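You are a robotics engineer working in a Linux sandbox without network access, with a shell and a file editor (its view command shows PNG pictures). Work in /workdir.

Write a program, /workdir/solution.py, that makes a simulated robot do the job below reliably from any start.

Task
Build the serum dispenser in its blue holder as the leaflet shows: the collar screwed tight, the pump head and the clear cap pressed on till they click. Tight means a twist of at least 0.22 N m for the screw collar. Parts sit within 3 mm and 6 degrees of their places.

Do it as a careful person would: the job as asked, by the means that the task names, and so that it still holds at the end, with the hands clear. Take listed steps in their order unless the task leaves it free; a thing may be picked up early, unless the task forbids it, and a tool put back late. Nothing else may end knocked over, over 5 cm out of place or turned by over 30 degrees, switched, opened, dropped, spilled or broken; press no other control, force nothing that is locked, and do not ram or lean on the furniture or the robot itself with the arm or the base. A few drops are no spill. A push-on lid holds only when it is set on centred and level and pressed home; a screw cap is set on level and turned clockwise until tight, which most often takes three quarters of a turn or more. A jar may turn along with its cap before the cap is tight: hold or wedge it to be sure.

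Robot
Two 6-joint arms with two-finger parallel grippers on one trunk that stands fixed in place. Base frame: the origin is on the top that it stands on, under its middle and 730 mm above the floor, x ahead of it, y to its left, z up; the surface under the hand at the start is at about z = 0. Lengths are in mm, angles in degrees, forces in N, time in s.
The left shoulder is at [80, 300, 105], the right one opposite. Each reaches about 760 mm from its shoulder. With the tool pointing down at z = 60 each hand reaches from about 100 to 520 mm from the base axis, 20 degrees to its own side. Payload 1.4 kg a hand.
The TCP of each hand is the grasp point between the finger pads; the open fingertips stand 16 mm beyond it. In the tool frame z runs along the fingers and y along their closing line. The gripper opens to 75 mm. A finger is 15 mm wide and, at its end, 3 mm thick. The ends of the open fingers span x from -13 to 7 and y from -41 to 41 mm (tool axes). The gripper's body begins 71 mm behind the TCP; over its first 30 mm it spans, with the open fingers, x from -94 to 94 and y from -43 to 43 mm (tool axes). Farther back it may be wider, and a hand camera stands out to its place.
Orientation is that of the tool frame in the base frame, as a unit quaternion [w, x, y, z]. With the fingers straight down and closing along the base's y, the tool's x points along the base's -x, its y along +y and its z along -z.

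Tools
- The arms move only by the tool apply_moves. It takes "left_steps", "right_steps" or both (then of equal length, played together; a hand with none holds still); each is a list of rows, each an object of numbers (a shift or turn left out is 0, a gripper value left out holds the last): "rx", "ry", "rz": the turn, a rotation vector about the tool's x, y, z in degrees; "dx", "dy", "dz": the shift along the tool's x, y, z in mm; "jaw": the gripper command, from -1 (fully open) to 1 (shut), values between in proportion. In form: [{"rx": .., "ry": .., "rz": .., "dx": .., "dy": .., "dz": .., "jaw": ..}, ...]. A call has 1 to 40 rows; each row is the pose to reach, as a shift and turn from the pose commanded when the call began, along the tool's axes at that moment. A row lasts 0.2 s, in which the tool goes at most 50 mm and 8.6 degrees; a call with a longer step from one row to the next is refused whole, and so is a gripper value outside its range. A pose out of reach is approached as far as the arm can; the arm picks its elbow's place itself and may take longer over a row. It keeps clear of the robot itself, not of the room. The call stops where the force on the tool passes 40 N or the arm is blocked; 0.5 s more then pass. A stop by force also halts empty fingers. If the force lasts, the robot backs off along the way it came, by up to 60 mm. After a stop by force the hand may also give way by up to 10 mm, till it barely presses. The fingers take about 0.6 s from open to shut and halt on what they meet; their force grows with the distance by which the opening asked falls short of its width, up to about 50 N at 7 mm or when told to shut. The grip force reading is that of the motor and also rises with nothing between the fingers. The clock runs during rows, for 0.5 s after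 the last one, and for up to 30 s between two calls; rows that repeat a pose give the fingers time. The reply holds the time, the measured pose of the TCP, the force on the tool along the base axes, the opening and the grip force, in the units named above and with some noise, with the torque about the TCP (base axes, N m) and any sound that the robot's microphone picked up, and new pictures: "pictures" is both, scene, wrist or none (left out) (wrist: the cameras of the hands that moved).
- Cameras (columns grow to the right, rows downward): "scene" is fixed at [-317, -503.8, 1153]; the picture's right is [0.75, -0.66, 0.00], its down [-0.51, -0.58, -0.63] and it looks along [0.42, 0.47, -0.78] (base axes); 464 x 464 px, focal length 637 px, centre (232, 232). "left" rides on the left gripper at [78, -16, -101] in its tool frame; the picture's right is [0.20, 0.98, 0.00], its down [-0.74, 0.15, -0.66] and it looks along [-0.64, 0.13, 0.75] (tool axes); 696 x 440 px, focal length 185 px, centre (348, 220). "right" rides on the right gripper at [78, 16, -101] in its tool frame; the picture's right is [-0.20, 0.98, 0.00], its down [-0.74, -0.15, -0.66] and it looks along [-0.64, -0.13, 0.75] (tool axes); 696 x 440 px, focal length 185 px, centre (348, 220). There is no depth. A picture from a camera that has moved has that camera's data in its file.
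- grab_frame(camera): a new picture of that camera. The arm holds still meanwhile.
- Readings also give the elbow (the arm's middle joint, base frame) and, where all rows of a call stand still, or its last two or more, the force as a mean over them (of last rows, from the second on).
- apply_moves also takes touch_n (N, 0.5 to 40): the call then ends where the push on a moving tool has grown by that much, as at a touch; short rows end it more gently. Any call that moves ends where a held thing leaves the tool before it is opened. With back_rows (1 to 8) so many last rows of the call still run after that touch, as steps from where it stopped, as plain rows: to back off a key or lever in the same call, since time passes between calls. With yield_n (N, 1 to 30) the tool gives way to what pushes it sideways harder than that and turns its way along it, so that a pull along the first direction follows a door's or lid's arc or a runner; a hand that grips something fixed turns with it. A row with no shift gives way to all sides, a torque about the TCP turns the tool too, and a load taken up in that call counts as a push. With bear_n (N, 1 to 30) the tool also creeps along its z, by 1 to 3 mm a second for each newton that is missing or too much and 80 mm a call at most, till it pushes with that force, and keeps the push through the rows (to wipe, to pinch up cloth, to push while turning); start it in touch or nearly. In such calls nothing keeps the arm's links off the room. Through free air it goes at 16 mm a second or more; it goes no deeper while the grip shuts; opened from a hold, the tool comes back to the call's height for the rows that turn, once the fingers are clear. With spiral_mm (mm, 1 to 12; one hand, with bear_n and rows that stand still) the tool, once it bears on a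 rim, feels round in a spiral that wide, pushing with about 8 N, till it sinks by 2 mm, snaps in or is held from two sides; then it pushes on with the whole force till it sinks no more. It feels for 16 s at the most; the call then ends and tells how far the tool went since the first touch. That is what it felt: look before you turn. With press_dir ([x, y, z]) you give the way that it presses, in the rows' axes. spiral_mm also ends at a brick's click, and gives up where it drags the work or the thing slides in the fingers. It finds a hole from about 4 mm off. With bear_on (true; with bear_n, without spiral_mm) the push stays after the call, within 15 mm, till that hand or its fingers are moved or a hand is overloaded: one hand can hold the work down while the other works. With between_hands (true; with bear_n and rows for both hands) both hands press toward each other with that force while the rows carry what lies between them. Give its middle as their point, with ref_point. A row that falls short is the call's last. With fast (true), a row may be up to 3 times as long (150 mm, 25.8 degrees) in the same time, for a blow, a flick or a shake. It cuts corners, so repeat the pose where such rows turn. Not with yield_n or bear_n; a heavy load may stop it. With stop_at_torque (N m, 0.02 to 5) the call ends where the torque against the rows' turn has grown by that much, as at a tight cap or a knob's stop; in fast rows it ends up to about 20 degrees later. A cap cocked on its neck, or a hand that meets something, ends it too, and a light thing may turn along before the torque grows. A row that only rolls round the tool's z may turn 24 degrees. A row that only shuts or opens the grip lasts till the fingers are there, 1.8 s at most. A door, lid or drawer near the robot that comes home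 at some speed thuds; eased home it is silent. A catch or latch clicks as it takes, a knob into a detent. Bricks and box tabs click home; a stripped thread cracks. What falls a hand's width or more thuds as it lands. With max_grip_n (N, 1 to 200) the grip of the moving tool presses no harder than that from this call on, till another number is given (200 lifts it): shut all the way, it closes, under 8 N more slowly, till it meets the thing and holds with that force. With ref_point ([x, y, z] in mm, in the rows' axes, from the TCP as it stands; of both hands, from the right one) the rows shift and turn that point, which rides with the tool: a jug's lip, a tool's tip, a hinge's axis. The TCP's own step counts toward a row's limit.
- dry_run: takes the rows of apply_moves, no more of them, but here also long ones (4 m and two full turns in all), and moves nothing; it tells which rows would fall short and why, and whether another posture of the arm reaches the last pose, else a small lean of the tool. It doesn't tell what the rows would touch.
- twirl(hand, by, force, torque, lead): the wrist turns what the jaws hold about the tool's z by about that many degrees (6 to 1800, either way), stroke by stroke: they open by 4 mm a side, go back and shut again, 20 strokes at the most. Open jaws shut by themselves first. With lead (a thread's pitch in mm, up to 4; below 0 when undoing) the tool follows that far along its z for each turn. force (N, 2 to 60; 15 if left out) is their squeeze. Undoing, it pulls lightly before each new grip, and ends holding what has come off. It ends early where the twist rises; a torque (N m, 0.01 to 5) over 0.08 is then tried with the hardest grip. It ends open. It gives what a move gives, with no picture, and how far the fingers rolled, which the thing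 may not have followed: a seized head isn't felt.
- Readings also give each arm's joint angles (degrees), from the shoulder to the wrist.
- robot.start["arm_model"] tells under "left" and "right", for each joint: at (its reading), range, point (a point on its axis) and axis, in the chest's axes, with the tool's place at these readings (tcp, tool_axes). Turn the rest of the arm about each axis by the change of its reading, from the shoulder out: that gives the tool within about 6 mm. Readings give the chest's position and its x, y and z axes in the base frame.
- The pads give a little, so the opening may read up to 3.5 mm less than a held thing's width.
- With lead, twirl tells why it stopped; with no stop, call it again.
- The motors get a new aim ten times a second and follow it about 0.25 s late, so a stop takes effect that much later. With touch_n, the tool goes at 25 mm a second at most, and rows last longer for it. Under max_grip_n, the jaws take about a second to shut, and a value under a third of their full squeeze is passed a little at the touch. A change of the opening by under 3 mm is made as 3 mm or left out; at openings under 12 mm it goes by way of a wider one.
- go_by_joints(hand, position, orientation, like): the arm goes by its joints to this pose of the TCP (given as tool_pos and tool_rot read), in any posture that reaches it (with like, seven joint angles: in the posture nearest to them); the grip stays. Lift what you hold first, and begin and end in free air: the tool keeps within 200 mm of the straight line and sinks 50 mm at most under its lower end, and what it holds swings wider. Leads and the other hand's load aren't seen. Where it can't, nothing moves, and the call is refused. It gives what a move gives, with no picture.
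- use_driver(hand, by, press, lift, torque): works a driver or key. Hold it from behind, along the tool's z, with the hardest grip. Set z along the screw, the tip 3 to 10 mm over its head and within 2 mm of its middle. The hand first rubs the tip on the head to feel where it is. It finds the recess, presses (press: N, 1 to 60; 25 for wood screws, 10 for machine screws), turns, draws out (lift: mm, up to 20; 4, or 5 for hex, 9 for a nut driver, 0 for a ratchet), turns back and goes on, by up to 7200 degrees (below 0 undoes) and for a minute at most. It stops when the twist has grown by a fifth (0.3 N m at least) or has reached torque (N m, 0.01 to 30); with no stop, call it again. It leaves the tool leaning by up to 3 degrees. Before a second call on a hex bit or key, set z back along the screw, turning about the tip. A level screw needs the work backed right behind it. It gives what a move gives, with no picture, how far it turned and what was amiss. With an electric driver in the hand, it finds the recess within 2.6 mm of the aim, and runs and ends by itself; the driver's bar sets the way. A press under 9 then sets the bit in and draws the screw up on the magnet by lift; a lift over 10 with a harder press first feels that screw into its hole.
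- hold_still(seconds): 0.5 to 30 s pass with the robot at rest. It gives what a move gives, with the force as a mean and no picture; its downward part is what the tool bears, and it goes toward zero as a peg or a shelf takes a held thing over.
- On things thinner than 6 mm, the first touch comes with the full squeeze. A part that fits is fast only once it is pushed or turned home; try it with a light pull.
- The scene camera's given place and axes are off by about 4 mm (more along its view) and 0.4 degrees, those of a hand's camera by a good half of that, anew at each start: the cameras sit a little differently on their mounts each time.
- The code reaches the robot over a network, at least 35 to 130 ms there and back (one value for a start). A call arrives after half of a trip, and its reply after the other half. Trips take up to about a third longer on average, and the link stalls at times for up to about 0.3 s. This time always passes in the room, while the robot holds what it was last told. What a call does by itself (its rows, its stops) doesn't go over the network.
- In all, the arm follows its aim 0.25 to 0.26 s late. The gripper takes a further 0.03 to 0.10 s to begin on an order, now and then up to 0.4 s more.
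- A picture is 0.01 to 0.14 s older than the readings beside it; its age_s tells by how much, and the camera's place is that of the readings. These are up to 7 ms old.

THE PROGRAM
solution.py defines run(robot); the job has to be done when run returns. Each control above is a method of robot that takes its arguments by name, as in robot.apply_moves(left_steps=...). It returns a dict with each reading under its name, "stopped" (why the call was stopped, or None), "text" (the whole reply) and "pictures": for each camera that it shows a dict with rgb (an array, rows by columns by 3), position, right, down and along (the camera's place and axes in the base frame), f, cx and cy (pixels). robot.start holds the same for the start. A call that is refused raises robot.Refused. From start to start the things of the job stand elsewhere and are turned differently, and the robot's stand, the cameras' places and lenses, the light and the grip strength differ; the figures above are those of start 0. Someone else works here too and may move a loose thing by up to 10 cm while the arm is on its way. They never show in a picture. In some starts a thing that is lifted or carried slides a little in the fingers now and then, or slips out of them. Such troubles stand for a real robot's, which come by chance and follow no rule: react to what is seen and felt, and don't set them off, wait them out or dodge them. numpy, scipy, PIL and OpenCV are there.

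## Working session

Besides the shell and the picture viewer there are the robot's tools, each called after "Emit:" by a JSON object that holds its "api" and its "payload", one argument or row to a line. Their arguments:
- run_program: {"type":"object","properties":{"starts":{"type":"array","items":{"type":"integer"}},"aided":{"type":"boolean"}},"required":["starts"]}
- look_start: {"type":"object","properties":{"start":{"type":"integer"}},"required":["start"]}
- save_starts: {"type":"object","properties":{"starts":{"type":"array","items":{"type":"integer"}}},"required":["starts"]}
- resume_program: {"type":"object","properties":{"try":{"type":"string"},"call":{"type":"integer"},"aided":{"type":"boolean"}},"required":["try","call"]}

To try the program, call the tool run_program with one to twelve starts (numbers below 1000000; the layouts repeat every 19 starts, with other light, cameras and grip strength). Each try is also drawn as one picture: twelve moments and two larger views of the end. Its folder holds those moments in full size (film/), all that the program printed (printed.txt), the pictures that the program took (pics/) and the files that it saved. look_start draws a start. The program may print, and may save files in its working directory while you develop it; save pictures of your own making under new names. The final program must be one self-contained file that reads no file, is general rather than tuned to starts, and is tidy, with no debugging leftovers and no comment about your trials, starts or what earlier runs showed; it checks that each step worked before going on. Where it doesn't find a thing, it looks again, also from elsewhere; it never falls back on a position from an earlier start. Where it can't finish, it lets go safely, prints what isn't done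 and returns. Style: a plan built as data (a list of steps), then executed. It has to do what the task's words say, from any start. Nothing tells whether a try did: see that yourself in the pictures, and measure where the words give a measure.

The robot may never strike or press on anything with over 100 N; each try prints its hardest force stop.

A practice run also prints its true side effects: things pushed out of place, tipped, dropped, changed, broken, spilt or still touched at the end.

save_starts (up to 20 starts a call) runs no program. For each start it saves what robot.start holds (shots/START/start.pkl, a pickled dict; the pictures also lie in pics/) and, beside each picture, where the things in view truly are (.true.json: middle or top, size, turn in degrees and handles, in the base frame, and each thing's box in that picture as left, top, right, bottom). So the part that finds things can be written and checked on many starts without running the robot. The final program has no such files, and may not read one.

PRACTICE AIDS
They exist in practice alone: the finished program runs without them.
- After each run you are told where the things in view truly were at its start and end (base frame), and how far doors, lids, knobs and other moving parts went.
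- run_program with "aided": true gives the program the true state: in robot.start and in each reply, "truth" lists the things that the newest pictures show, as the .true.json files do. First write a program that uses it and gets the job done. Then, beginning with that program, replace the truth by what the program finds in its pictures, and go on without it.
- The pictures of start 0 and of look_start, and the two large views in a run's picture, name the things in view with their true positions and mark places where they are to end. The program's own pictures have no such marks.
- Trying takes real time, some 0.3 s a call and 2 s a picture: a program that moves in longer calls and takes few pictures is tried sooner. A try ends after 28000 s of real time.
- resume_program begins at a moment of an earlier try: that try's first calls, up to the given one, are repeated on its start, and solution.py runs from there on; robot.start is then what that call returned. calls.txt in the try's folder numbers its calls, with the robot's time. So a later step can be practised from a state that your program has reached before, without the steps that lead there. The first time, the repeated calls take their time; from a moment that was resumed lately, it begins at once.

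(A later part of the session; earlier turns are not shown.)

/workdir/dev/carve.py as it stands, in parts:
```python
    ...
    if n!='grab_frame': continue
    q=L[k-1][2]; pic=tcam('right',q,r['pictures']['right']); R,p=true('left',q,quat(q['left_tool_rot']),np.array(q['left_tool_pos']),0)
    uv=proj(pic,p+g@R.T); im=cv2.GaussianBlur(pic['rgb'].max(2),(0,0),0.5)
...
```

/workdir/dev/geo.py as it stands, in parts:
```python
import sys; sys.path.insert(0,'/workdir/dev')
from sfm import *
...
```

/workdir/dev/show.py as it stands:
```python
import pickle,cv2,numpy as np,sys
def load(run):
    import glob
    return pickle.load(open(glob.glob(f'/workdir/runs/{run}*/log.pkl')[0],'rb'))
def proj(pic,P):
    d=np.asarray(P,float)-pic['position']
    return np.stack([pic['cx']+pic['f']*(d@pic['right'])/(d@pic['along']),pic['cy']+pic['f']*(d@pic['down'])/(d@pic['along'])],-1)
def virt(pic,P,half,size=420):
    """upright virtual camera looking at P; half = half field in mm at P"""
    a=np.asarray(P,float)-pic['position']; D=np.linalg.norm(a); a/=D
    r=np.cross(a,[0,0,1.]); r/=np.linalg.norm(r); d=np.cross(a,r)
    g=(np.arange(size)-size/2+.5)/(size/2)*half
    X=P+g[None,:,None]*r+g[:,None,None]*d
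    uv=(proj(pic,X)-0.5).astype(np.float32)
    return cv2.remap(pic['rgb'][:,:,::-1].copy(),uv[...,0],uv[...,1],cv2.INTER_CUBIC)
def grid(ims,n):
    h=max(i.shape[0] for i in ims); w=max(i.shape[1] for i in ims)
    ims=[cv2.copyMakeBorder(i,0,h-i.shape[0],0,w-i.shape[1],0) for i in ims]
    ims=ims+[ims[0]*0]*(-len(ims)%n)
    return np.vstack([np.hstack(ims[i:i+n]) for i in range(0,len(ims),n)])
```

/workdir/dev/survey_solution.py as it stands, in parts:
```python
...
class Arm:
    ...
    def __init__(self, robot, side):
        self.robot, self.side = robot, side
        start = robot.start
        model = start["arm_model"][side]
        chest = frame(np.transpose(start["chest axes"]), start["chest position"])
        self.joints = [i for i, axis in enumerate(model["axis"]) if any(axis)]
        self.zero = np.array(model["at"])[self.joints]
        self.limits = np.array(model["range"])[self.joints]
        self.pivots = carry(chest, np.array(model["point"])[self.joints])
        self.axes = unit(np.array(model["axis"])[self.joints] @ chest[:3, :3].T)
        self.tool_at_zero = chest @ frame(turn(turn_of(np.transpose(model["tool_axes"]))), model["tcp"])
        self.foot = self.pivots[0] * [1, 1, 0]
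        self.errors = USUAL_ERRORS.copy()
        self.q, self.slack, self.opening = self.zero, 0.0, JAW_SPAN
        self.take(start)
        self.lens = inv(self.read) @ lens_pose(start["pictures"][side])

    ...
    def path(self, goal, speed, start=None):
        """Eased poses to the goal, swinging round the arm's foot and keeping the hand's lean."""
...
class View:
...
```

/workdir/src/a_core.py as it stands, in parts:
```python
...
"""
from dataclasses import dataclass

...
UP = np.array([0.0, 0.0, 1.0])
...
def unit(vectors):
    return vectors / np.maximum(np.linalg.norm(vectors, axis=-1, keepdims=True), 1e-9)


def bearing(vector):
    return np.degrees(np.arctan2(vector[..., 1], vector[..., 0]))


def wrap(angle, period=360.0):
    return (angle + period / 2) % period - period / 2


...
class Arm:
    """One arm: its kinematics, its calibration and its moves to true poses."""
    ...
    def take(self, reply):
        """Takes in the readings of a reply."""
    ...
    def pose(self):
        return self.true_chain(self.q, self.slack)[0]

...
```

Emit:
{"api": "run_program", "payload": {
  "starts": [10,11,12,13,14,15,16,17,18],
  "aided": true
}}

```text
start 10: the program ran to its end; ended at 93 s after 53 calls; force stops 0; side effects: none; picture: runs/010_start10/film.png
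truly, at the start (base frame, mm): square outer case middle [199.0, -107.0, 41.0], turned 136.0 degrees; serum cartridge middle [382.0, 363.0, 44.0], turned -68.0 degrees; pump insert middle [390.0, 171.0, 23.0], turned -65.0 degrees; return spring middle [288.0, 344.0, 6.0], turned -133.0 degrees; screw collar middle [300.0, -120.0, 15.0], turned -91.0 degrees; pump head middle [322.0, -56.0, 13.0], turned 97.0 degrees; clear cap middle [254.0, -17.0, 21.0], turned 52.0 degrees; yellow hose plug middle [339.0, -185.0, 7.0], turned 180.0 degrees; black hose plug middle [293.0, -185.0, 7.0], turned 180.0 degrees; pump stand middle [280.0, 290.0, 7.0], turned -90.0 degrees; white hose plug middle [247.0, -185.0, 7.0], turned 180.0 degrees; serum dispenser leaflet middle [553.0, 141.0, 133.0], turned -98.0 degrees; red hose plug middle [201.0, -185.0, 7.0], turned 180.0 degrees; hose chart middle [597.0, -550.0, 114.0], turned -90.0 degrees
truly, at the end (base frame, mm): square outer case middle [199.0, -107.0, 41.0], turned 136.0 degrees; serum cartridge middle [382.0, 363.0, 44.0], turned -68.0 degrees; pump insert middle [390.0, 171.0, 23.0], turned -65.0 degrees; return spring middle [288.0, 344.0, 6.0], turned -133.0 degrees; screw collar middle [300.0, -120.0, 15.0], turned -91.0 degrees; pump head middle [322.0, -56.0, 13.0], turned 97.0 degrees; clear cap middle [254.0, -17.0, 21.0], turned 52.0 degrees; pump stand middle [280.0, 290.0, 7.0], turned -90.0 degrees; black hose plug middle [293.0, -185.0, 7.0], turned 180.0 degrees; red hose plug middle [201.0, -185.0, 7.0], turned 180.0 degrees; yellow hose plug middle [339.0, -185.0, 7.0], turned 180.0 degrees; hose chart middle [597.0, -550.0, 114.0], turned -90.0 degrees; serum dispenser leaflet middle [553.0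, 141.0, 133.0], turned -98.0 degrees
layout 10 [300. 100.   0.]

start 11: the program ran to its end; ended at 44 s after 26 calls; force stops 0; side effects: none; picture: runs/010_start11/film.png
truly, at the start (base frame, mm): square outer case middle [248.0, 250.0, 41.0], turned 14.0 degrees; serum cartridge middle [391.0, 341.0, 44.0], turned -90.0 degrees; pump insert middle [313.0, 363.0, 23.0], turned -12.0 degrees; return spring middle [136.0, 512.0, 6.0], turned -73.0 degrees; screw collar middle [123.0, 615.0, 15.0], turned 116.0 degrees; pump head middle [61.0, 516.0, 13.0], turned 40.0 degrees; clear cap middle [348.0, 524.0, 21.0], turned 114.0 degrees; hose chart middle [547.0, -200.0, 114.0], turned -90.0 degrees; yellow hose plug middle [289.0, 165.0, 7.0], turned 180.0 degrees; serum dispenser leaflet middle [529.0, 450.0, 133.0], turned -90.0 degrees; pump stand middle [230.0, 640.0, 7.0], turned -90.0 degrees
truly, at the end (base frame, mm): square outer case middle [248.0, 250.0, 41.0], turned 14.0 degrees; serum cartridge middle [391.0, 341.0, 44.0], turned -90.0 degrees; pump insert middle [313.0, 363.0, 23.0], turned -12.0 degrees; return spring middle [136.0, 512.0, 6.0], turned -73.0 degrees; screw collar middle [123.0, 615.0, 15.0], turned 116.0 degrees; pump head middle [61.0, 516.0, 13.0], turned 40.0 degrees; clear cap middle [348.0, 524.0, 21.0], turned 114.0 degrees; black hose plug middle [243.0, 165.0, 7.0], turned 180.0 degrees; yellow hose plug middle [289.0, 165.0, 7.0], turned 180.0 degrees; white hose plug middle [197.0, 165.0, 7.0], turned 180.0 degrees; serum dispenser leaflet middle [529.0, 450.0, 133.0], turned -90.0 degrees; hose chart middle [547.0, -200.0, 114.0], turned -90.0 degrees; pump stand middle [230.0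, 640.0, 7.0], turned -90.0 degrees
layout 11 [250. 450.   0.]

start 12: the program ran to its end; ended at 96 s after 53 calls; force stops 0; side effects: none; picture: runs/010_start12/film.png
truly, at the start (base frame, mm): square outer case middle [169.0, 28.0, 41.0], turned -47.0 degrees; serum cartridge middle [234.0, -101.0, 44.0], turned -44.0 degrees; pump insert middle [220.0, 144.0, 23.0], turned 88.0 degrees; return spring middle [399.0, 12.0, 6.0], turned 176.0 degrees; screw collar middle [427.0, -106.0, 15.0], turned 78.0 degrees; pump head middle [469.0, -203.0, 13.0], turned 38.0 degrees; clear cap middle [356.0, 117.0, 21.0], turned 174.0 degrees; yellow hose plug middle [339.0, -285.0, 7.0], turned 180.0 degrees; black hose plug middle [293.0, -285.0, 7.0], turned 180.0 degrees; pump stand middle [280.0, 190.0, 7.0], turned -90.0 degrees; white hose plug middle [247.0, -285.0, 7.0], turned 180.0 degrees; red hose plug middle [201.0, -285.0, 7.0], turned 180.0 degrees; serum dispenser leaflet middle [571.0, 53.0, 133.0], turned -90.0 degrees
truly, at the end (base frame, mm): square outer case middle [169.0, 28.0, 41.0], turned -47.0 degrees; pump insert middle [220.0, 144.0, 23.0], turned 88.0 degrees; return spring middle [399.0, 12.0, 6.0], turned 176.0 degrees; screw collar middle [427.0, -106.0, 15.0], turned 78.0 degrees; pump head middle [469.0, -203.0, 13.0], turned 38.0 degrees; clear cap middle [356.0, 117.0, 21.0], turned 174.0 degrees; white hose plug middle [247.0, -285.0, 7.0], turned 180.0 degrees; black hose plug middle [293.0, -285.0, 7.0], turned 180.0 degrees; red hose plug middle [201.0, -285.0, 7.0], turned 180.0 degrees; yellow hose plug middle [339.0, -285.0, 7.0], turned 180.0 degrees; pump stand middle [280.0, 190.0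, 7.0], turned -90.0 degrees; hose chart middle [597.0, -650.0, 114.0], turned -90.0 degrees
layout 12 [300.   0.   0.]

start 13: the program ran to its end; ended at 88 s after 51 calls; force stops 0; side effects: none; picture: runs/010_start13/film.png
truly, at the start (base frame, mm): square outer case middle [108.0, 167.0, 41.0], turned -94.0 degrees; serum cartridge middle [210.0, 207.0, 44.0], turned 147.0 degrees; pump insert middle [347.0, 135.0, 23.0], turned -125.0 degrees; return spring middle [278.0, 271.0, 6.0], turned 71.0 degrees; screw collar middle [167.0, 8.0, 15.0], turned -130.0 degrees; pump head middle [352.0, 50.0, 13.0], turned 31.0 degrees; clear cap middle [258.0, -18.0, 21.0], turned 132.0 degrees; yellow hose plug middle [289.0, -185.0, 7.0], turned 180.0 degrees; black hose plug middle [243.0, -185.0, 7.0], turned 180.0 degrees; white hose plug middle [197.0, -185.0, 7.0], turned 180.0 degrees; pump stand middle [230.0, 290.0, 7.0], turned -90.0 degrees; serum dispenser leaflet middle [510.0, 114.0, 133.0], turned -92.0 degrees; red hose plug middle [151.0, -185.0, 7.0], turned 180.0 degrees; hose chart middle [547.0, -550.0, 114.0], turned -90.0 degrees
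truly, at the end (base frame, mm): square outer case middle [108.0, 167.0, 41.0], turned -94.0 degrees; serum cartridge middle [210.0, 207.0, 44.0], turned 147.0 degrees; pump insert middle [347.0, 135.0, 23.0], turned -125.0 degrees; return spring middle [278.0, 271.0, 6.0], turned 71.0 degrees; screw collar middle [167.0, 8.0, 15.0], turned -130.0 degrees; pump head middle [352.0, 50.0, 13.0], turned 31.0 degrees; clear cap middle [258.0, -18.0, 21.0], turned 132.0 degrees; pump stand middle [230.0, 290.0, 7.0], turned -90.0 degrees; black hose plug middle [243.0, -185.0, 7.0], turned 180.0 degrees; yellow hose plug middle [289.0, -185.0, 7.0], turned 180.0 degrees; white hose plug middle [197.0, -185.0, 7.0], turned 180.0 degrees; red hose plug middle [151.0, -185.0, 7.0], turned 180.0 degrees; hose chart middle [547.0, -550.0, 114.0], turned -90.0 degrees; serum dispenser leaflet middle [510.0, 114.0, 133.0], turned -92.0 degrees
layout 13 [250. 100.   0.]

start 14: the program ran to its end; ended at 91 s after 53 calls; force stops 0; side effects: none; picture: runs/010_start14/film.png
truly, at the start (base frame, mm): square outer case middle [333.0, -105.0, 41.0], turned 30.0 degrees; serum cartridge middle [235.0, 119.0, 44.0], turned 92.0 degrees; pump insert middle [371.0, 58.0, 23.0], turned -145.0 degrees; return spring middle [189.0, -137.0, 6.0], turned -132.0 degrees; screw collar middle [146.0, 83.0, 15.0], turned 112.0 degrees; pump head middle [388.0, -41.0, 13.0], turned -62.0 degrees; clear cap middle [439.0, 52.0, 21.0], turned -161.0 degrees; yellow hose plug middle [339.0, -285.0, 7.0], turned 180.0 degrees; black hose plug middle [293.0, -285.0, 7.0], turned 180.0 degrees; white hose plug middle [247.0, -285.0, 7.0], turned 180.0 degrees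; pump stand middle [280.0, 190.0, 7.0], turned -90.0 degrees; red hose plug middle [201.0, -285.0, 7.0], turned 180.0 degrees; serum dispenser leaflet middle [579.0, 0.0, 133.0], turned -90.0 degrees
truly, at the end (base frame, mm): square outer case middle [333.0, -105.0, 41.0], turned 30.0 degrees; serum cartridge middle [235.0, 119.0, 44.0], turned 92.0 degrees; pump insert middle [371.0, 58.0, 23.0], turned -145.0 degrees; return spring middle [189.0, -137.0, 6.0], turned -132.0 degrees; screw collar middle [146.0, 83.0, 15.0], turned 112.0 degrees; pump head middle [388.0, -41.0, 13.0], turned -62.0 degrees; clear cap middle [439.0, 52.0, 21.0], turned -161.0 degrees; white hose plug middle [247.0, -285.0, 7.0], turned 180.0 degrees; black hose plug middle [293.0, -285.0, 7.0], turned 180.0 degrees; red hose plug middle [201.0, -285.0, 7.0], turned 180.0 degrees; yellow hose plug middle [339.0, -285.0, 7.0], turned 180.0 degrees; pump stand middle [280.0, 190.0, 7.0], turned -90.0 degrees; hose chart middle [597.0, -650.0, 114.0], turned -90.0 degrees
layout 14 [300.   0.   0.]

start 15: the program ran to its end; ended at 93 s after 53 calls; force stops 0; side effects: none; picture: runs/010_start15/film.png
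truly, at the start (base frame, mm): square outer case middle [307.0, 227.0, 41.0], turned 175.0 degrees; serum cartridge middle [114.0, 107.0, 44.0], turned 76.0 degrees; pump insert middle [234.0, 203.0, 23.0], turned -179.0 degrees; return spring middle [423.0, 104.0, 6.0], turned 127.0 degrees; screw collar middle [416.0, 227.0, 15.0], turned 163.0 degrees; pump head middle [259.0, -115.0, 13.0], turned -124.0 degrees; clear cap middle [193.0, 28.0, 21.0], turned -130.0 degrees; yellow hose plug middle [339.0, -185.0, 7.0], turned 180.0 degrees; black hose plug middle [293.0, -185.0, 7.0], turned 180.0 degrees; pump stand middle [280.0, 290.0, 7.0], turned -90.0 degrees; white hose plug middle [247.0, -185.0, 7.0], turned 180.0 degrees; red hose plug middle [201.0, -185.0, 7.0], turned 180.0 degrees; serum dispenser leaflet middle [571.0, 86.0, 133.0], turned -93.0 degrees; hose chart middle [597.0, -550.0, 114.0], turned -90.0 degrees
truly, at the end (base frame, mm): square outer case middle [307.0, 227.0, 41.0], turned 175.0 degrees; serum cartridge middle [114.0, 107.0, 44.0], turned 76.0 degrees; pump insert middle [234.0, 203.0, 23.0], turned -179.0 degrees; return spring middle [423.0, 104.0, 6.0], turned 127.0 degrees; screw collar middle [416.0, 227.0, 15.0], turned 163.0 degrees; pump head middle [259.0, -115.0, 13.0], turned -124.0 degrees; clear cap middle [193.0, 28.0, 21.0], turned -130.0 degrees; pump stand middle [280.0, 290.0, 7.0], turned -90.0 degrees; black hose plug middle [293.0, -185.0, 7.0], turned 180.0 degrees; red hose plug middle [201.0, -185.0, 7.0], turned 180.0 degrees; yellow hose plug middle [339.0, -185.0, 7.0], turned 180.0 degrees; hose chart middle [597.0, -550.0, 114.0], turned -90.0 degrees; serum dispenser leaflet middle [571.0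, 86.0, 133.0], turned -93.0 degrees
layout 15 [300. 100.   0.]

start 16: the program ran to its end; ended at 94 s after 53 calls; force stops 0; side effects: none; picture: runs/010_start16/film.png
truly, at the start (base frame, mm): square outer case middle [101.0, 144.0, 41.0], turned -113.0 degrees; serum cartridge middle [282.0, -18.0, 44.0], turned -138.0 degrees; pump insert middle [390.0, 22.0, 23.0], turned -54.0 degrees; return spring middle [293.0, 225.0, 6.0], turned 169.0 degrees; screw collar middle [183.0, -58.0, 15.0], turned 147.0 degrees; pump head middle [335.0, 185.0, 13.0], turned -9.0 degrees; clear cap middle [336.0, -111.0, 21.0], turned -148.0 degrees; yellow hose plug middle [339.0, -185.0, 7.0], turned 180.0 degrees; black hose plug middle [293.0, -185.0, 7.0], turned 180.0 degrees; pump stand middle [280.0, 290.0, 7.0], turned -90.0 degrees; white hose plug middle [247.0, -185.0, 7.0], turned 180.0 degrees; red hose plug middle [201.0, -185.0, 7.0], turned 180.0 degrees; serum dispenser leaflet middle [554.0, 90.0, 133.0], turned -84.0 degrees; hose chart middle [597.0, -550.0, 114.0], turned -90.0 degrees
truly, at the end (base frame, mm): square outer case middle [101.0, 144.0, 41.0], turned -113.0 degrees; serum cartridge middle [282.0, -18.0, 44.0], turned -138.0 degrees; pump insert middle [390.0, 22.0, 23.0], turned -54.0 degrees; return spring middle [293.0, 225.0, 6.0], turned 169.0 degrees; screw collar middle [183.0, -58.0, 15.0], turned 147.0 degrees; pump head middle [335.0, 185.0, 13.0], turned -9.0 degrees; clear cap middle [336.0, -111.0, 21.0], turned -148.0 degrees; pump stand middle [280.0, 290.0, 7.0], turned -90.0 degrees; white hose plug middle [247.0, -185.0, 7.0], turned 180.0 degrees; black hose plug middle [293.0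, -185.0, 7.0], turned 180.0 degrees; red hose plug middle [201.0, -185.0, 7.0], turned 180.0 degrees; yellow hose plug middle [339.0, -185.0, 7.0], turned 180.0 degrees; hose chart middle [597.0, -550.0, 114.0], turned -90.0 degrees; serum dispenser leaflet middle [554.0, 90.0, 133.0], turned -84.0 degrees
layout 16 [300. 100.   0.]

start 17: the program ran to its end; ended at 90 s after 53 calls; force stops 0; side effects: none; picture: runs/010_start17/film.png
truly, at the start (base frame, mm): square outer case middle [84.0, 158.0, 41.0], turned -8.0 degrees; serum cartridge middle [317.0, -137.0, 44.0], turned -113.0 degrees; pump insert middle [375.0, 18.0, 23.0], turned 106.0 degrees; return spring middle [162.0, 72.0, 6.0], turned 174.0 degrees; screw collar middle [182.0, -28.0, 15.0], turned -149.0 degrees; pump head middle [322.0, 135.0, 13.0], turned -161.0 degrees; clear cap middle [405.0, 113.0, 21.0], turned -56.0 degrees; yellow hose plug middle [339.0, -285.0, 7.0], turned 180.0 degrees; black hose plug middle [293.0, -285.0, 7.0], turned 180.0 degrees; white hose plug middle [247.0, -285.0, 7.0], turned 180.0 degrees; pump stand middle [280.0, 190.0, 7.0], turned -90.0 degrees; red hose plug middle [201.0, -285.0, 7.0], turned 180.0 degrees; serum dispenser leaflet middle [575.0, -42.0, 133.0], turned -92.0 degrees
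truly, at the end (base frame, mm): square outer case middle [84.0, 158.0, 41.0], turned -8.0 degrees; serum cartridge middle [317.0, -137.0, 44.0], turned -113.0 degrees; pump insert middle [375.0, 18.0, 23.0], turned 106.0 degrees; screw collar middle [182.0, -28.0, 15.0], turned -149.0 degrees; pump head middle [322.0, 135.0, 13.0], turned -161.0 degrees; clear cap middle [405.0, 113.0, 21.0], turned -56.0 degrees; white hose plug middle [247.0, -285.0, 7.0], turned 180.0 degrees; red hose plug middle [201.0, -285.0, 7.0], turned 180.0 degrees; black hose plug middle [293.0, -285.0, 7.0], turned 180.0 degrees; yellow hose plug middle [339.0, -285.0, 7.0], turned 180.0 degrees; pump stand middle [280.0, 190.0, 7.0], turned -90.0 degrees; hose chart middle [597.0, -650.0, 114.0], turned -90.0 degrees
layout 17 [300.   0.   0.]

start 18: the program ran to its end; ended at 42 s after 26 calls; force stops 0; side effects: none; picture: runs/010_start18/film.png
truly, at the start (base frame, mm): square outer case middle [285.0, 153.0, 41.0], turned 146.0 degrees; serum cartridge middle [377.0, 90.0, 44.0], turned 51.0 degrees; pump insert middle [167.0, 463.0, 23.0], turned -178.0 degrees; return spring middle [356.0, 204.0, 6.0], turned 2.0 degrees; screw collar middle [170.0, 380.0, 15.0], turned 95.0 degrees; pump head middle [82.0, 152.0, 13.0], turned 110.0 degrees; clear cap middle [332.0, 415.0, 21.0], turned -109.0 degrees; pump stand middle [280.0, 490.0, 7.0], turned -90.0 degrees; hose chart middle [597.0, -350.0, 114.0], turned -90.0 degrees; yellow hose plug middle [339.0, 15.0, 7.0], turned 180.0 degrees; black hose plug middle [293.0, 15.0, 7.0], turned 180.0 degrees; white hose plug middle [247.0, 15.0, 7.0], turned 180.0 degrees; red hose plug middle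 [201.0, 15.0, 7.0], turned 180.0 degrees
truly, at the end (base frame, mm): square outer case middle [285.0, 153.0, 41.0], turned 146.0 degrees; serum cartridge middle [377.0, 90.0, 44.0], turned 51.0 degrees; pump insert middle [167.0, 463.0, 23.0], turned -178.0 degrees; return spring middle [356.0, 204.0, 6.0], turned 2.0 degrees; screw collar middle [170.0, 380.0, 15.0], turned 95.0 degrees; pump head middle [82.0, 152.0, 13.0], turned 110.0 degrees; clear cap middle [332.0, 415.0, 21.0], turned -109.0 degrees; pump stand middle [280.0, 490.0, 7.0], turned -90.0 degrees; hose chart middle [597.0, -350.0, 114.0], turned -90.0 degrees; serum dispenser leaflet middle [579.0, 300.0, 133.0], turned -90.0 degrees; white hose plug middle [247.0, 15.0, 7.0], turned 180.0 degrees; black hose plug middle [293.0, 15.0, 7.0], turned 180.0 degrees; red hose plug middle [201.0, 15.0, 7.0], turned 180.0 degrees; yellow hose plug middle [339.0, 15.0, 7.0], turned 180.0 degrees
layout 18 [300. 300.   0.]
```

```bash
cd /workdir; cat > dev/sv.py <<'E'
import sys; sys.path.insert(0,'/workdir/dev')
from show import *
s=int(sys.argv[1]); run=('009' if s<10 else '010')+f'_start{s}'
L=pickle.load(open(f'/workdir/runs/{run}/log.pkl','rb'))
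P=[(k,c,p) for k,(n,kw,r) in enumerate(L) for c,p in (r.get('pictures') or {}).items() if c!='scene']
sel=[int(a) for a in sys.argv[2:]] or range(len(P))
ims=[]
for i in sel:
    k,c,p=P[i]; im=p['rgb'][::-1,::-1,::-1].copy(); cv2.putText(im,f'{i} {c}',(5,25),0,.8,(0,255,255),2); ims.append(im)
g=grid(ims,2 if len(ims)<=6 else 4)
if len(ims)>6: g=cv2.resize(g,None,fx=.6,fy=.6,interpolation=cv2.INTER_AREA)
cv2.imwrite('/workdir/dev/v.png',g)
E
python3 dev/sv.py 12
```

```text
(no output)
```

View /workdir/dev/v.png

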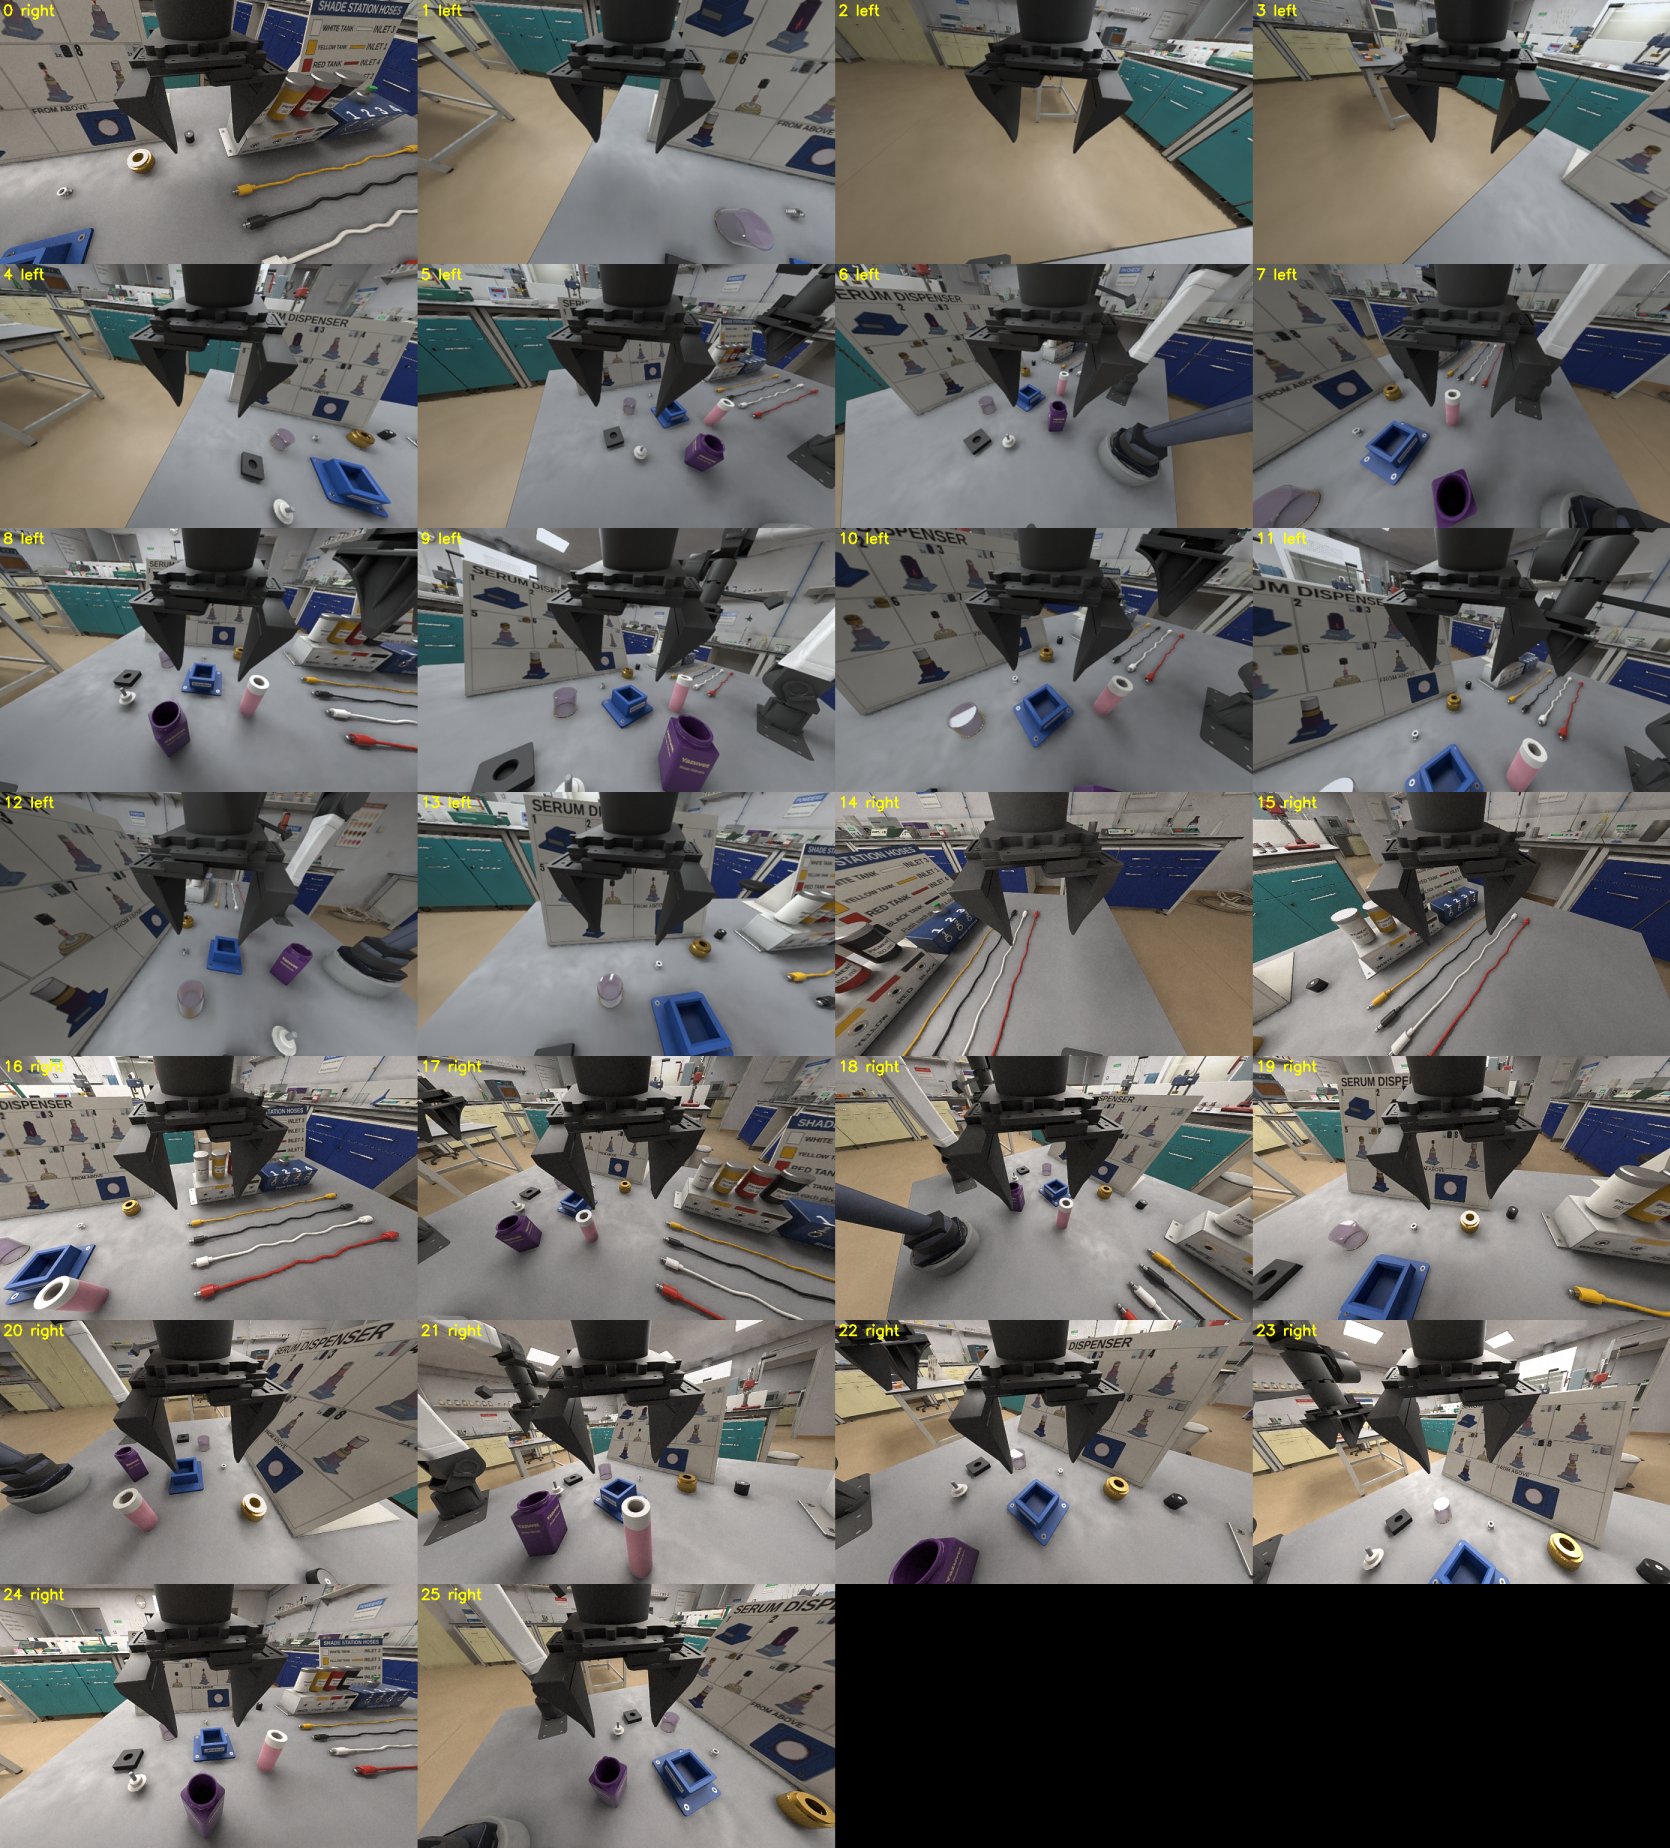

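```bash
cd /workdir; cat > src/b_shapes.py <<'E'


# ------------------------------------------------------------------ shapes

@dataclass(frozen=True)
class Section:
    """A level cut through a thing: a rectangle with rounded corners."""
    x: float
    y: float
    corner: float
    at: tuple = (0.0, 0.0)

    def distance(self, points):
        over = np.abs(points[..., :2] - self.at) - [self.x - self.corner, self.y - self.corner]
        return np.linalg.norm(np.maximum(over, 0), axis=-1) + np.minimum(over.max(-1), 0) - self.corner

    @cache
    def border(self):
        angles = np.radians(np.arange(0.5, 361))
        outward = np.c_[np.cos(angles), np.sin(angles)]
        return self.at + self.corner * outward + np.sign(outward) * [self.x - self.corner, self.y - self.corner]

    @cache
    def rim(self, z):
        """Evenly spaced points round the section at height z, with their tangents."""
        border = self.border()
        run = np.r_[0, np.cumsum(np.linalg.norm(np.diff(border, axis=0), axis=1))]
        count = int(np.clip(run[-1] / 2.5, 12, 48))
        marks = (np.arange(count)[:, None] + [0.5, 0.45, 0.55]) * run[-1] / count
        x, y = (np.interp(marks, run, side) for side in border.T)
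        points = np.stack([x, y, np.full_like(x, z)], -1)
        return points[:, 0], unit(points[:, 2] - points[:, 1])

    def flanks(self, bottom, top, eye):
        """Points on the two upright lines that bound the section as the eye sees it."""
        border = self.border()
        aside = wrap(bearing(border - eye[:2]) - bearing(-eye))
        count = int(np.clip((top - bottom) / 3, 1, 14))
        heights = bottom + (np.arange(count) + 0.5) * (top - bottom) / count
        points = np.array([[*border[i], z] for i in (aside.argmin(), aside.argmax()) for z in heights])
        return points, np.broadcast_to(UP, points.shape)


def disc(radius, at=(0.0, 0.0)):
    return Section(radius, radius, radius, at)


def square(half, corner=0.0):
    return Section(half, half, corner)


@dataclass(frozen=True)
class Shape:
    """A thing that stands on its origin."""
    name: str
    solids: tuple           # (section, bottom, top), from the foot up
    rims: tuple             # (section, height) of the edges that show
    bore: tuple = None      # (section, bottom) of the opening in its top
    symmetry: float = 0.0   # the turn after which it looks the same, 0 if it is round

    @property
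    def height(self):
        return self.solids[-1][2]

    @property
    def radius(self):
        return max(np.linalg.norm(section.border(), axis=1).max() for section, _, _ in self.solids)

    def distance(self, points):
        z = points[..., 2]
        gap = np.min([np.maximum(section.distance(points), np.maximum(bottom - z, z - top))
                      for section, bottom, top in self.solids], axis=0)
        if self.bore:
            gap = np.maximum(gap, np.minimum(-self.bore[0].distance(points), z - self.bore[1]))
        return gap

    def outline(self, eye):
        curves = [section.rim(z) for section, z in self.rims]
        curves += [section.flanks(bottom, top, eye) for section, bottom, top in self.solids if top - bottom > 4]
        return tuple(np.concatenate(part) for part in zip(*curves))


PLATE = Section(40.0, 48.0, 0.0)
HOLDER = Shape("holder", ((PLATE, 0, 5.5), (square(29), 5.5, 37.8)),
               ((PLATE, 0), (PLATE, 5.5), (square(29), 37.8), (square(23), 37.8),
                *((disc(3.95, (x, y)), 6.9) for x in (-31.1, 31.1) for y in (-39.1, 39.1))),
               (square(23), 6), 180)
CASE = Shape("case", ((square(19.9, 3.8), 0, 71.8), (disc(18.2), 71.8, 82)),
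             ((square(19.9, 3.8), 0), (square(19.9, 3.8), 71.8), (disc(17.6), 82), (disc(16.25), 82)),
             (disc(16.25), 3), 90)
CARTRIDGE = Shape("cartridge", ((disc(15), 0, 88),),
                  ((disc(15), 0), (disc(15), 72.2), (disc(15), 88), (disc(8.1), 88)), (disc(8.1), 70))
INSERT = Shape("pump insert", ((disc(7.55), 0, 13.55), (disc(14.5), 13.55, 15.6), (disc(9), 15.6, 25.5),
                               (disc(3), 25.5, 45.5)),
               ((disc(7.55), 0), (disc(14.5), 13.55), (disc(14.5), 15.6), (disc(8.5), 25.5), (disc(3), 26),
                (disc(3), 44.5)))
COLLAR = Shape("collar", ((disc(20.8), 0, 23.7), (disc(17.5), 23.7, 31)),
               ((disc(20.8), 0), (disc(20.8), 23.7), (disc(17.5), 31), (disc(9.5), 31)), (disc(9.5), 0))
SPRING = Shape("spring", ((disc(5.9), 0, 12),), ((disc(5.9), 0), (disc(5.9), 12), (disc(3.5), 12)), (disc(3.5), 0))
HEAD = Shape("pump head", ((disc(10.9), 0, 23.3), (disc(9.5), 23.3, 25)),
             ((disc(10.9), 0), (disc(10.9), 23.3), (disc(2.6), 25.3)))
CAP = Shape("cap", ((disc(19.9), 0, 42),), ((disc(20.2), 0), (disc(20.2), 2.4), (disc(19.1), 42)))


@dataclass(eq=False)
class Thing:
    shape: Shape
    pose: np.ndarray

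    @property
    def at(self):
        return self.pose[:3, 3]

    @property
    def middle(self):
        return self.at + self.pose[:3, 2] * self.shape.height / 2

    def distance(self, points):
        return self.shape.distance((points - self.at) @ self.pose[:3, :3])

    def moved(self, motion):
        return Thing(self.shape, motion @ self.pose)
E
cat > dev/lib.py <<'E'
"""loads src/*.py into this namespace + replay helpers"""
import sys,glob,pickle,json,time
sys.path.insert(0,'/workdir/dev')
for _f in sorted(glob.glob('/workdir/src/[a-y]_*.py')): exec(compile(open(_f).read(),_f,'exec'))
from show import grid as tile, virt
np.set_printoptions(precision=2,suppress=True,linewidth=190)
class Fake:
    def __init__(s,start): s.start=start
def survey_log(s): return pickle.load(open(f"/workdir/runs/{'009' if s<10 else '010'}_start{s}/log.pkl",'rb'))
def run_log(name): return pickle.load(open(glob.glob(f'/workdir/runs/{name}*/log.pkl')[0],'rb'))
def replay(L):
    rb=Fake(L[0][2]); arms={s:Arm(rb,s) for s in ('left','right')}; V=[]; T={}
    for k,(n,kw,r) in enumerate(L):
        if 'left_tool_pos' in r:
            for a in arms.values(): a.take(r)
        for c,p in (r.get('pictures') or {}).items():
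            if c!='scene': v=View(arms[c],p); v.k=k; V.append(v)
        tr=r.get('truth') or []
        for t in tr: T[t['name']]=t
    return arms,V,T
NAMES={'square outer case':CASE,'serum cartridge':CARTRIDGE,'pump insert':INSERT,'return spring':SPRING,'screw collar':COLLAR,'pump head':HEAD,'clear cap':CAP}
E
sed -i 's/^from dataclasses import dataclass/from dataclasses import dataclass\nfrom functools import cache, cached_property/' src/a_core.py
python3 - <<'E'
import sys; sys.path.insert(0,'/workdir/dev')
from show import *
L=load('008')
for k,(n,kw,r) in enumerate(L):
    if r.get('pictures'): print(k,n,list(r['pictures']),r.get('left_gripper_width'),end=' | ')
L=pickle.load(open('/workdir/runs/010_start12/log.pkl','rb'))
print(); print({k:(v if k!='rgb' else v.shape) for k,v in L[4][2]['pictures']['left'].items()}); print(L[0][2]['truth'][:2]); print(L[3][2].keys()); print(L[3][2]['text'])
E
```

```text
0 start ['scene', 'right', 'left'] 75.0 | 2 apply_moves ['left'] 75.0 | 3 apply_moves ['left'] 56.0 | 4 apply_moves ['left'] 38.0 | 5 apply_moves ['left'] 19.0 | 6 apply_moves ['left'] 8.0 | 7 apply_moves ['left'] 0.0 | 12 grab_frame ['right'] None | 14 grab_frame ['right'] None | 16 grab_frame ['right'] None | 18 grab_frame ['right'] None | 20 grab_frame ['right'] None | 22 grab_frame ['right'] None | 24 grab_frame ['right'] None | 26 grab_frame ['right'] None | 28 grab_frame ['right'] None | 30 grab_frame ['right'] None | 32 grab_frame ['right'] None | 35 grab_frame ['right'] None | 37 grab_frame ['right'] None | 39 grab_frame ['right'] None | 41 grab_frame ['right'] None | 43 grab_frame ['right'] None | 45 grab_frame ['right'] None | 47 grab_frame ['right'] None | 49 grab_frame ['right'] None | 51 grab_frame ['right'] None | 53 grab_frame ['right'] None | 55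 grab_frame ['right'] None | 
{'position': array([114. , 399.9, 267.7]), 'right': array([-0.9871,  0.1566, -0.0339]), 'down': array([0.071 , 0.6174, 0.7834]), 'along': array([ 0.1436,  0.7709, -0.6205]), 'f': 185.2, 'cx': 348.0, 'cy': 220.0, 'age_s': 0.024, 'rgb': (440, 696, 3)}
[{'name': 'square outer case', 'centre': [169.0, 28.0, 41.0], 'size': [40.0, 40.0, 82.0], 'yaw': -47.0, 'tilt': 0, 'foot_top_z': [0.0, 82.0]}, {'name': 'serum cartridge', 'centre': [234.0, -101.0, 44.0], 'size': [30.0, 30.0, 88.0], 'yaw': -44.0, 'tilt': 0, 'foot_top_z': [0.0, 88.0]}]
dict_keys(['stopped', 'text', 't', 'left_tool_pos', 'left_tool_rot', 'left_contact_force', 'left_ft_torque', 'left_gripper_width', 'left_grasp_force', 'left_joint angles', 'left_elbow', 'right_tool_pos', 'right_tool_rot', 'right_contact_force', 'right_ft_torque', 'right_gripper_width', 'right_grasp_force', 'right_joint angles', 'right_elbow', "left joints allow a turn about the tool's z of", 'chest position', 'chest axes', 'truth', 'pictures'])
t: 8.8
left_tool_pos: [131.4, 494.9, 183.5]
left_tool_rot: [0.076, -0.568, 0.818, 0.055]
left_contact_force: [0.5, 0.4, 0.9]
left_ft_torque: [0.04, -0.05, 0.0]
left_gripper_width: 74.9
left_grasp_force: 0.1
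left_joint angles: [-69.7, -12.7, 0.0, 101.5, 80.5, 90.2, -0.1]
left_elbow: [47.1, 263.9, 363.0]
right_tool_pos: [263.5, -251.3, 183.8]
right_tool_rot: [0.093, -0.116, 0.989, 0.01]
right_contact_force: [0.8, 0.3, 0.2]
right_ft_torque: [-0.01, -0.02, -0.01]
right_gripper_width: 74.9
right_grasp_force: 0.1
right_joint angles: [13.5, -12.2, 0.0, 101.1, 80.5, 90.1, 0.1]
right_elbow: [25.1, -307.9, 363.0]
left joints allow a turn about the tool's z of: [130.0, -130.0]
chest position: [0.2, 0.1, 105.0]
chest axes: [[1.0, 0.0, 0.0], [0.0, 1.0, 0.0], [0.0, 0.0, 1.0]]
```

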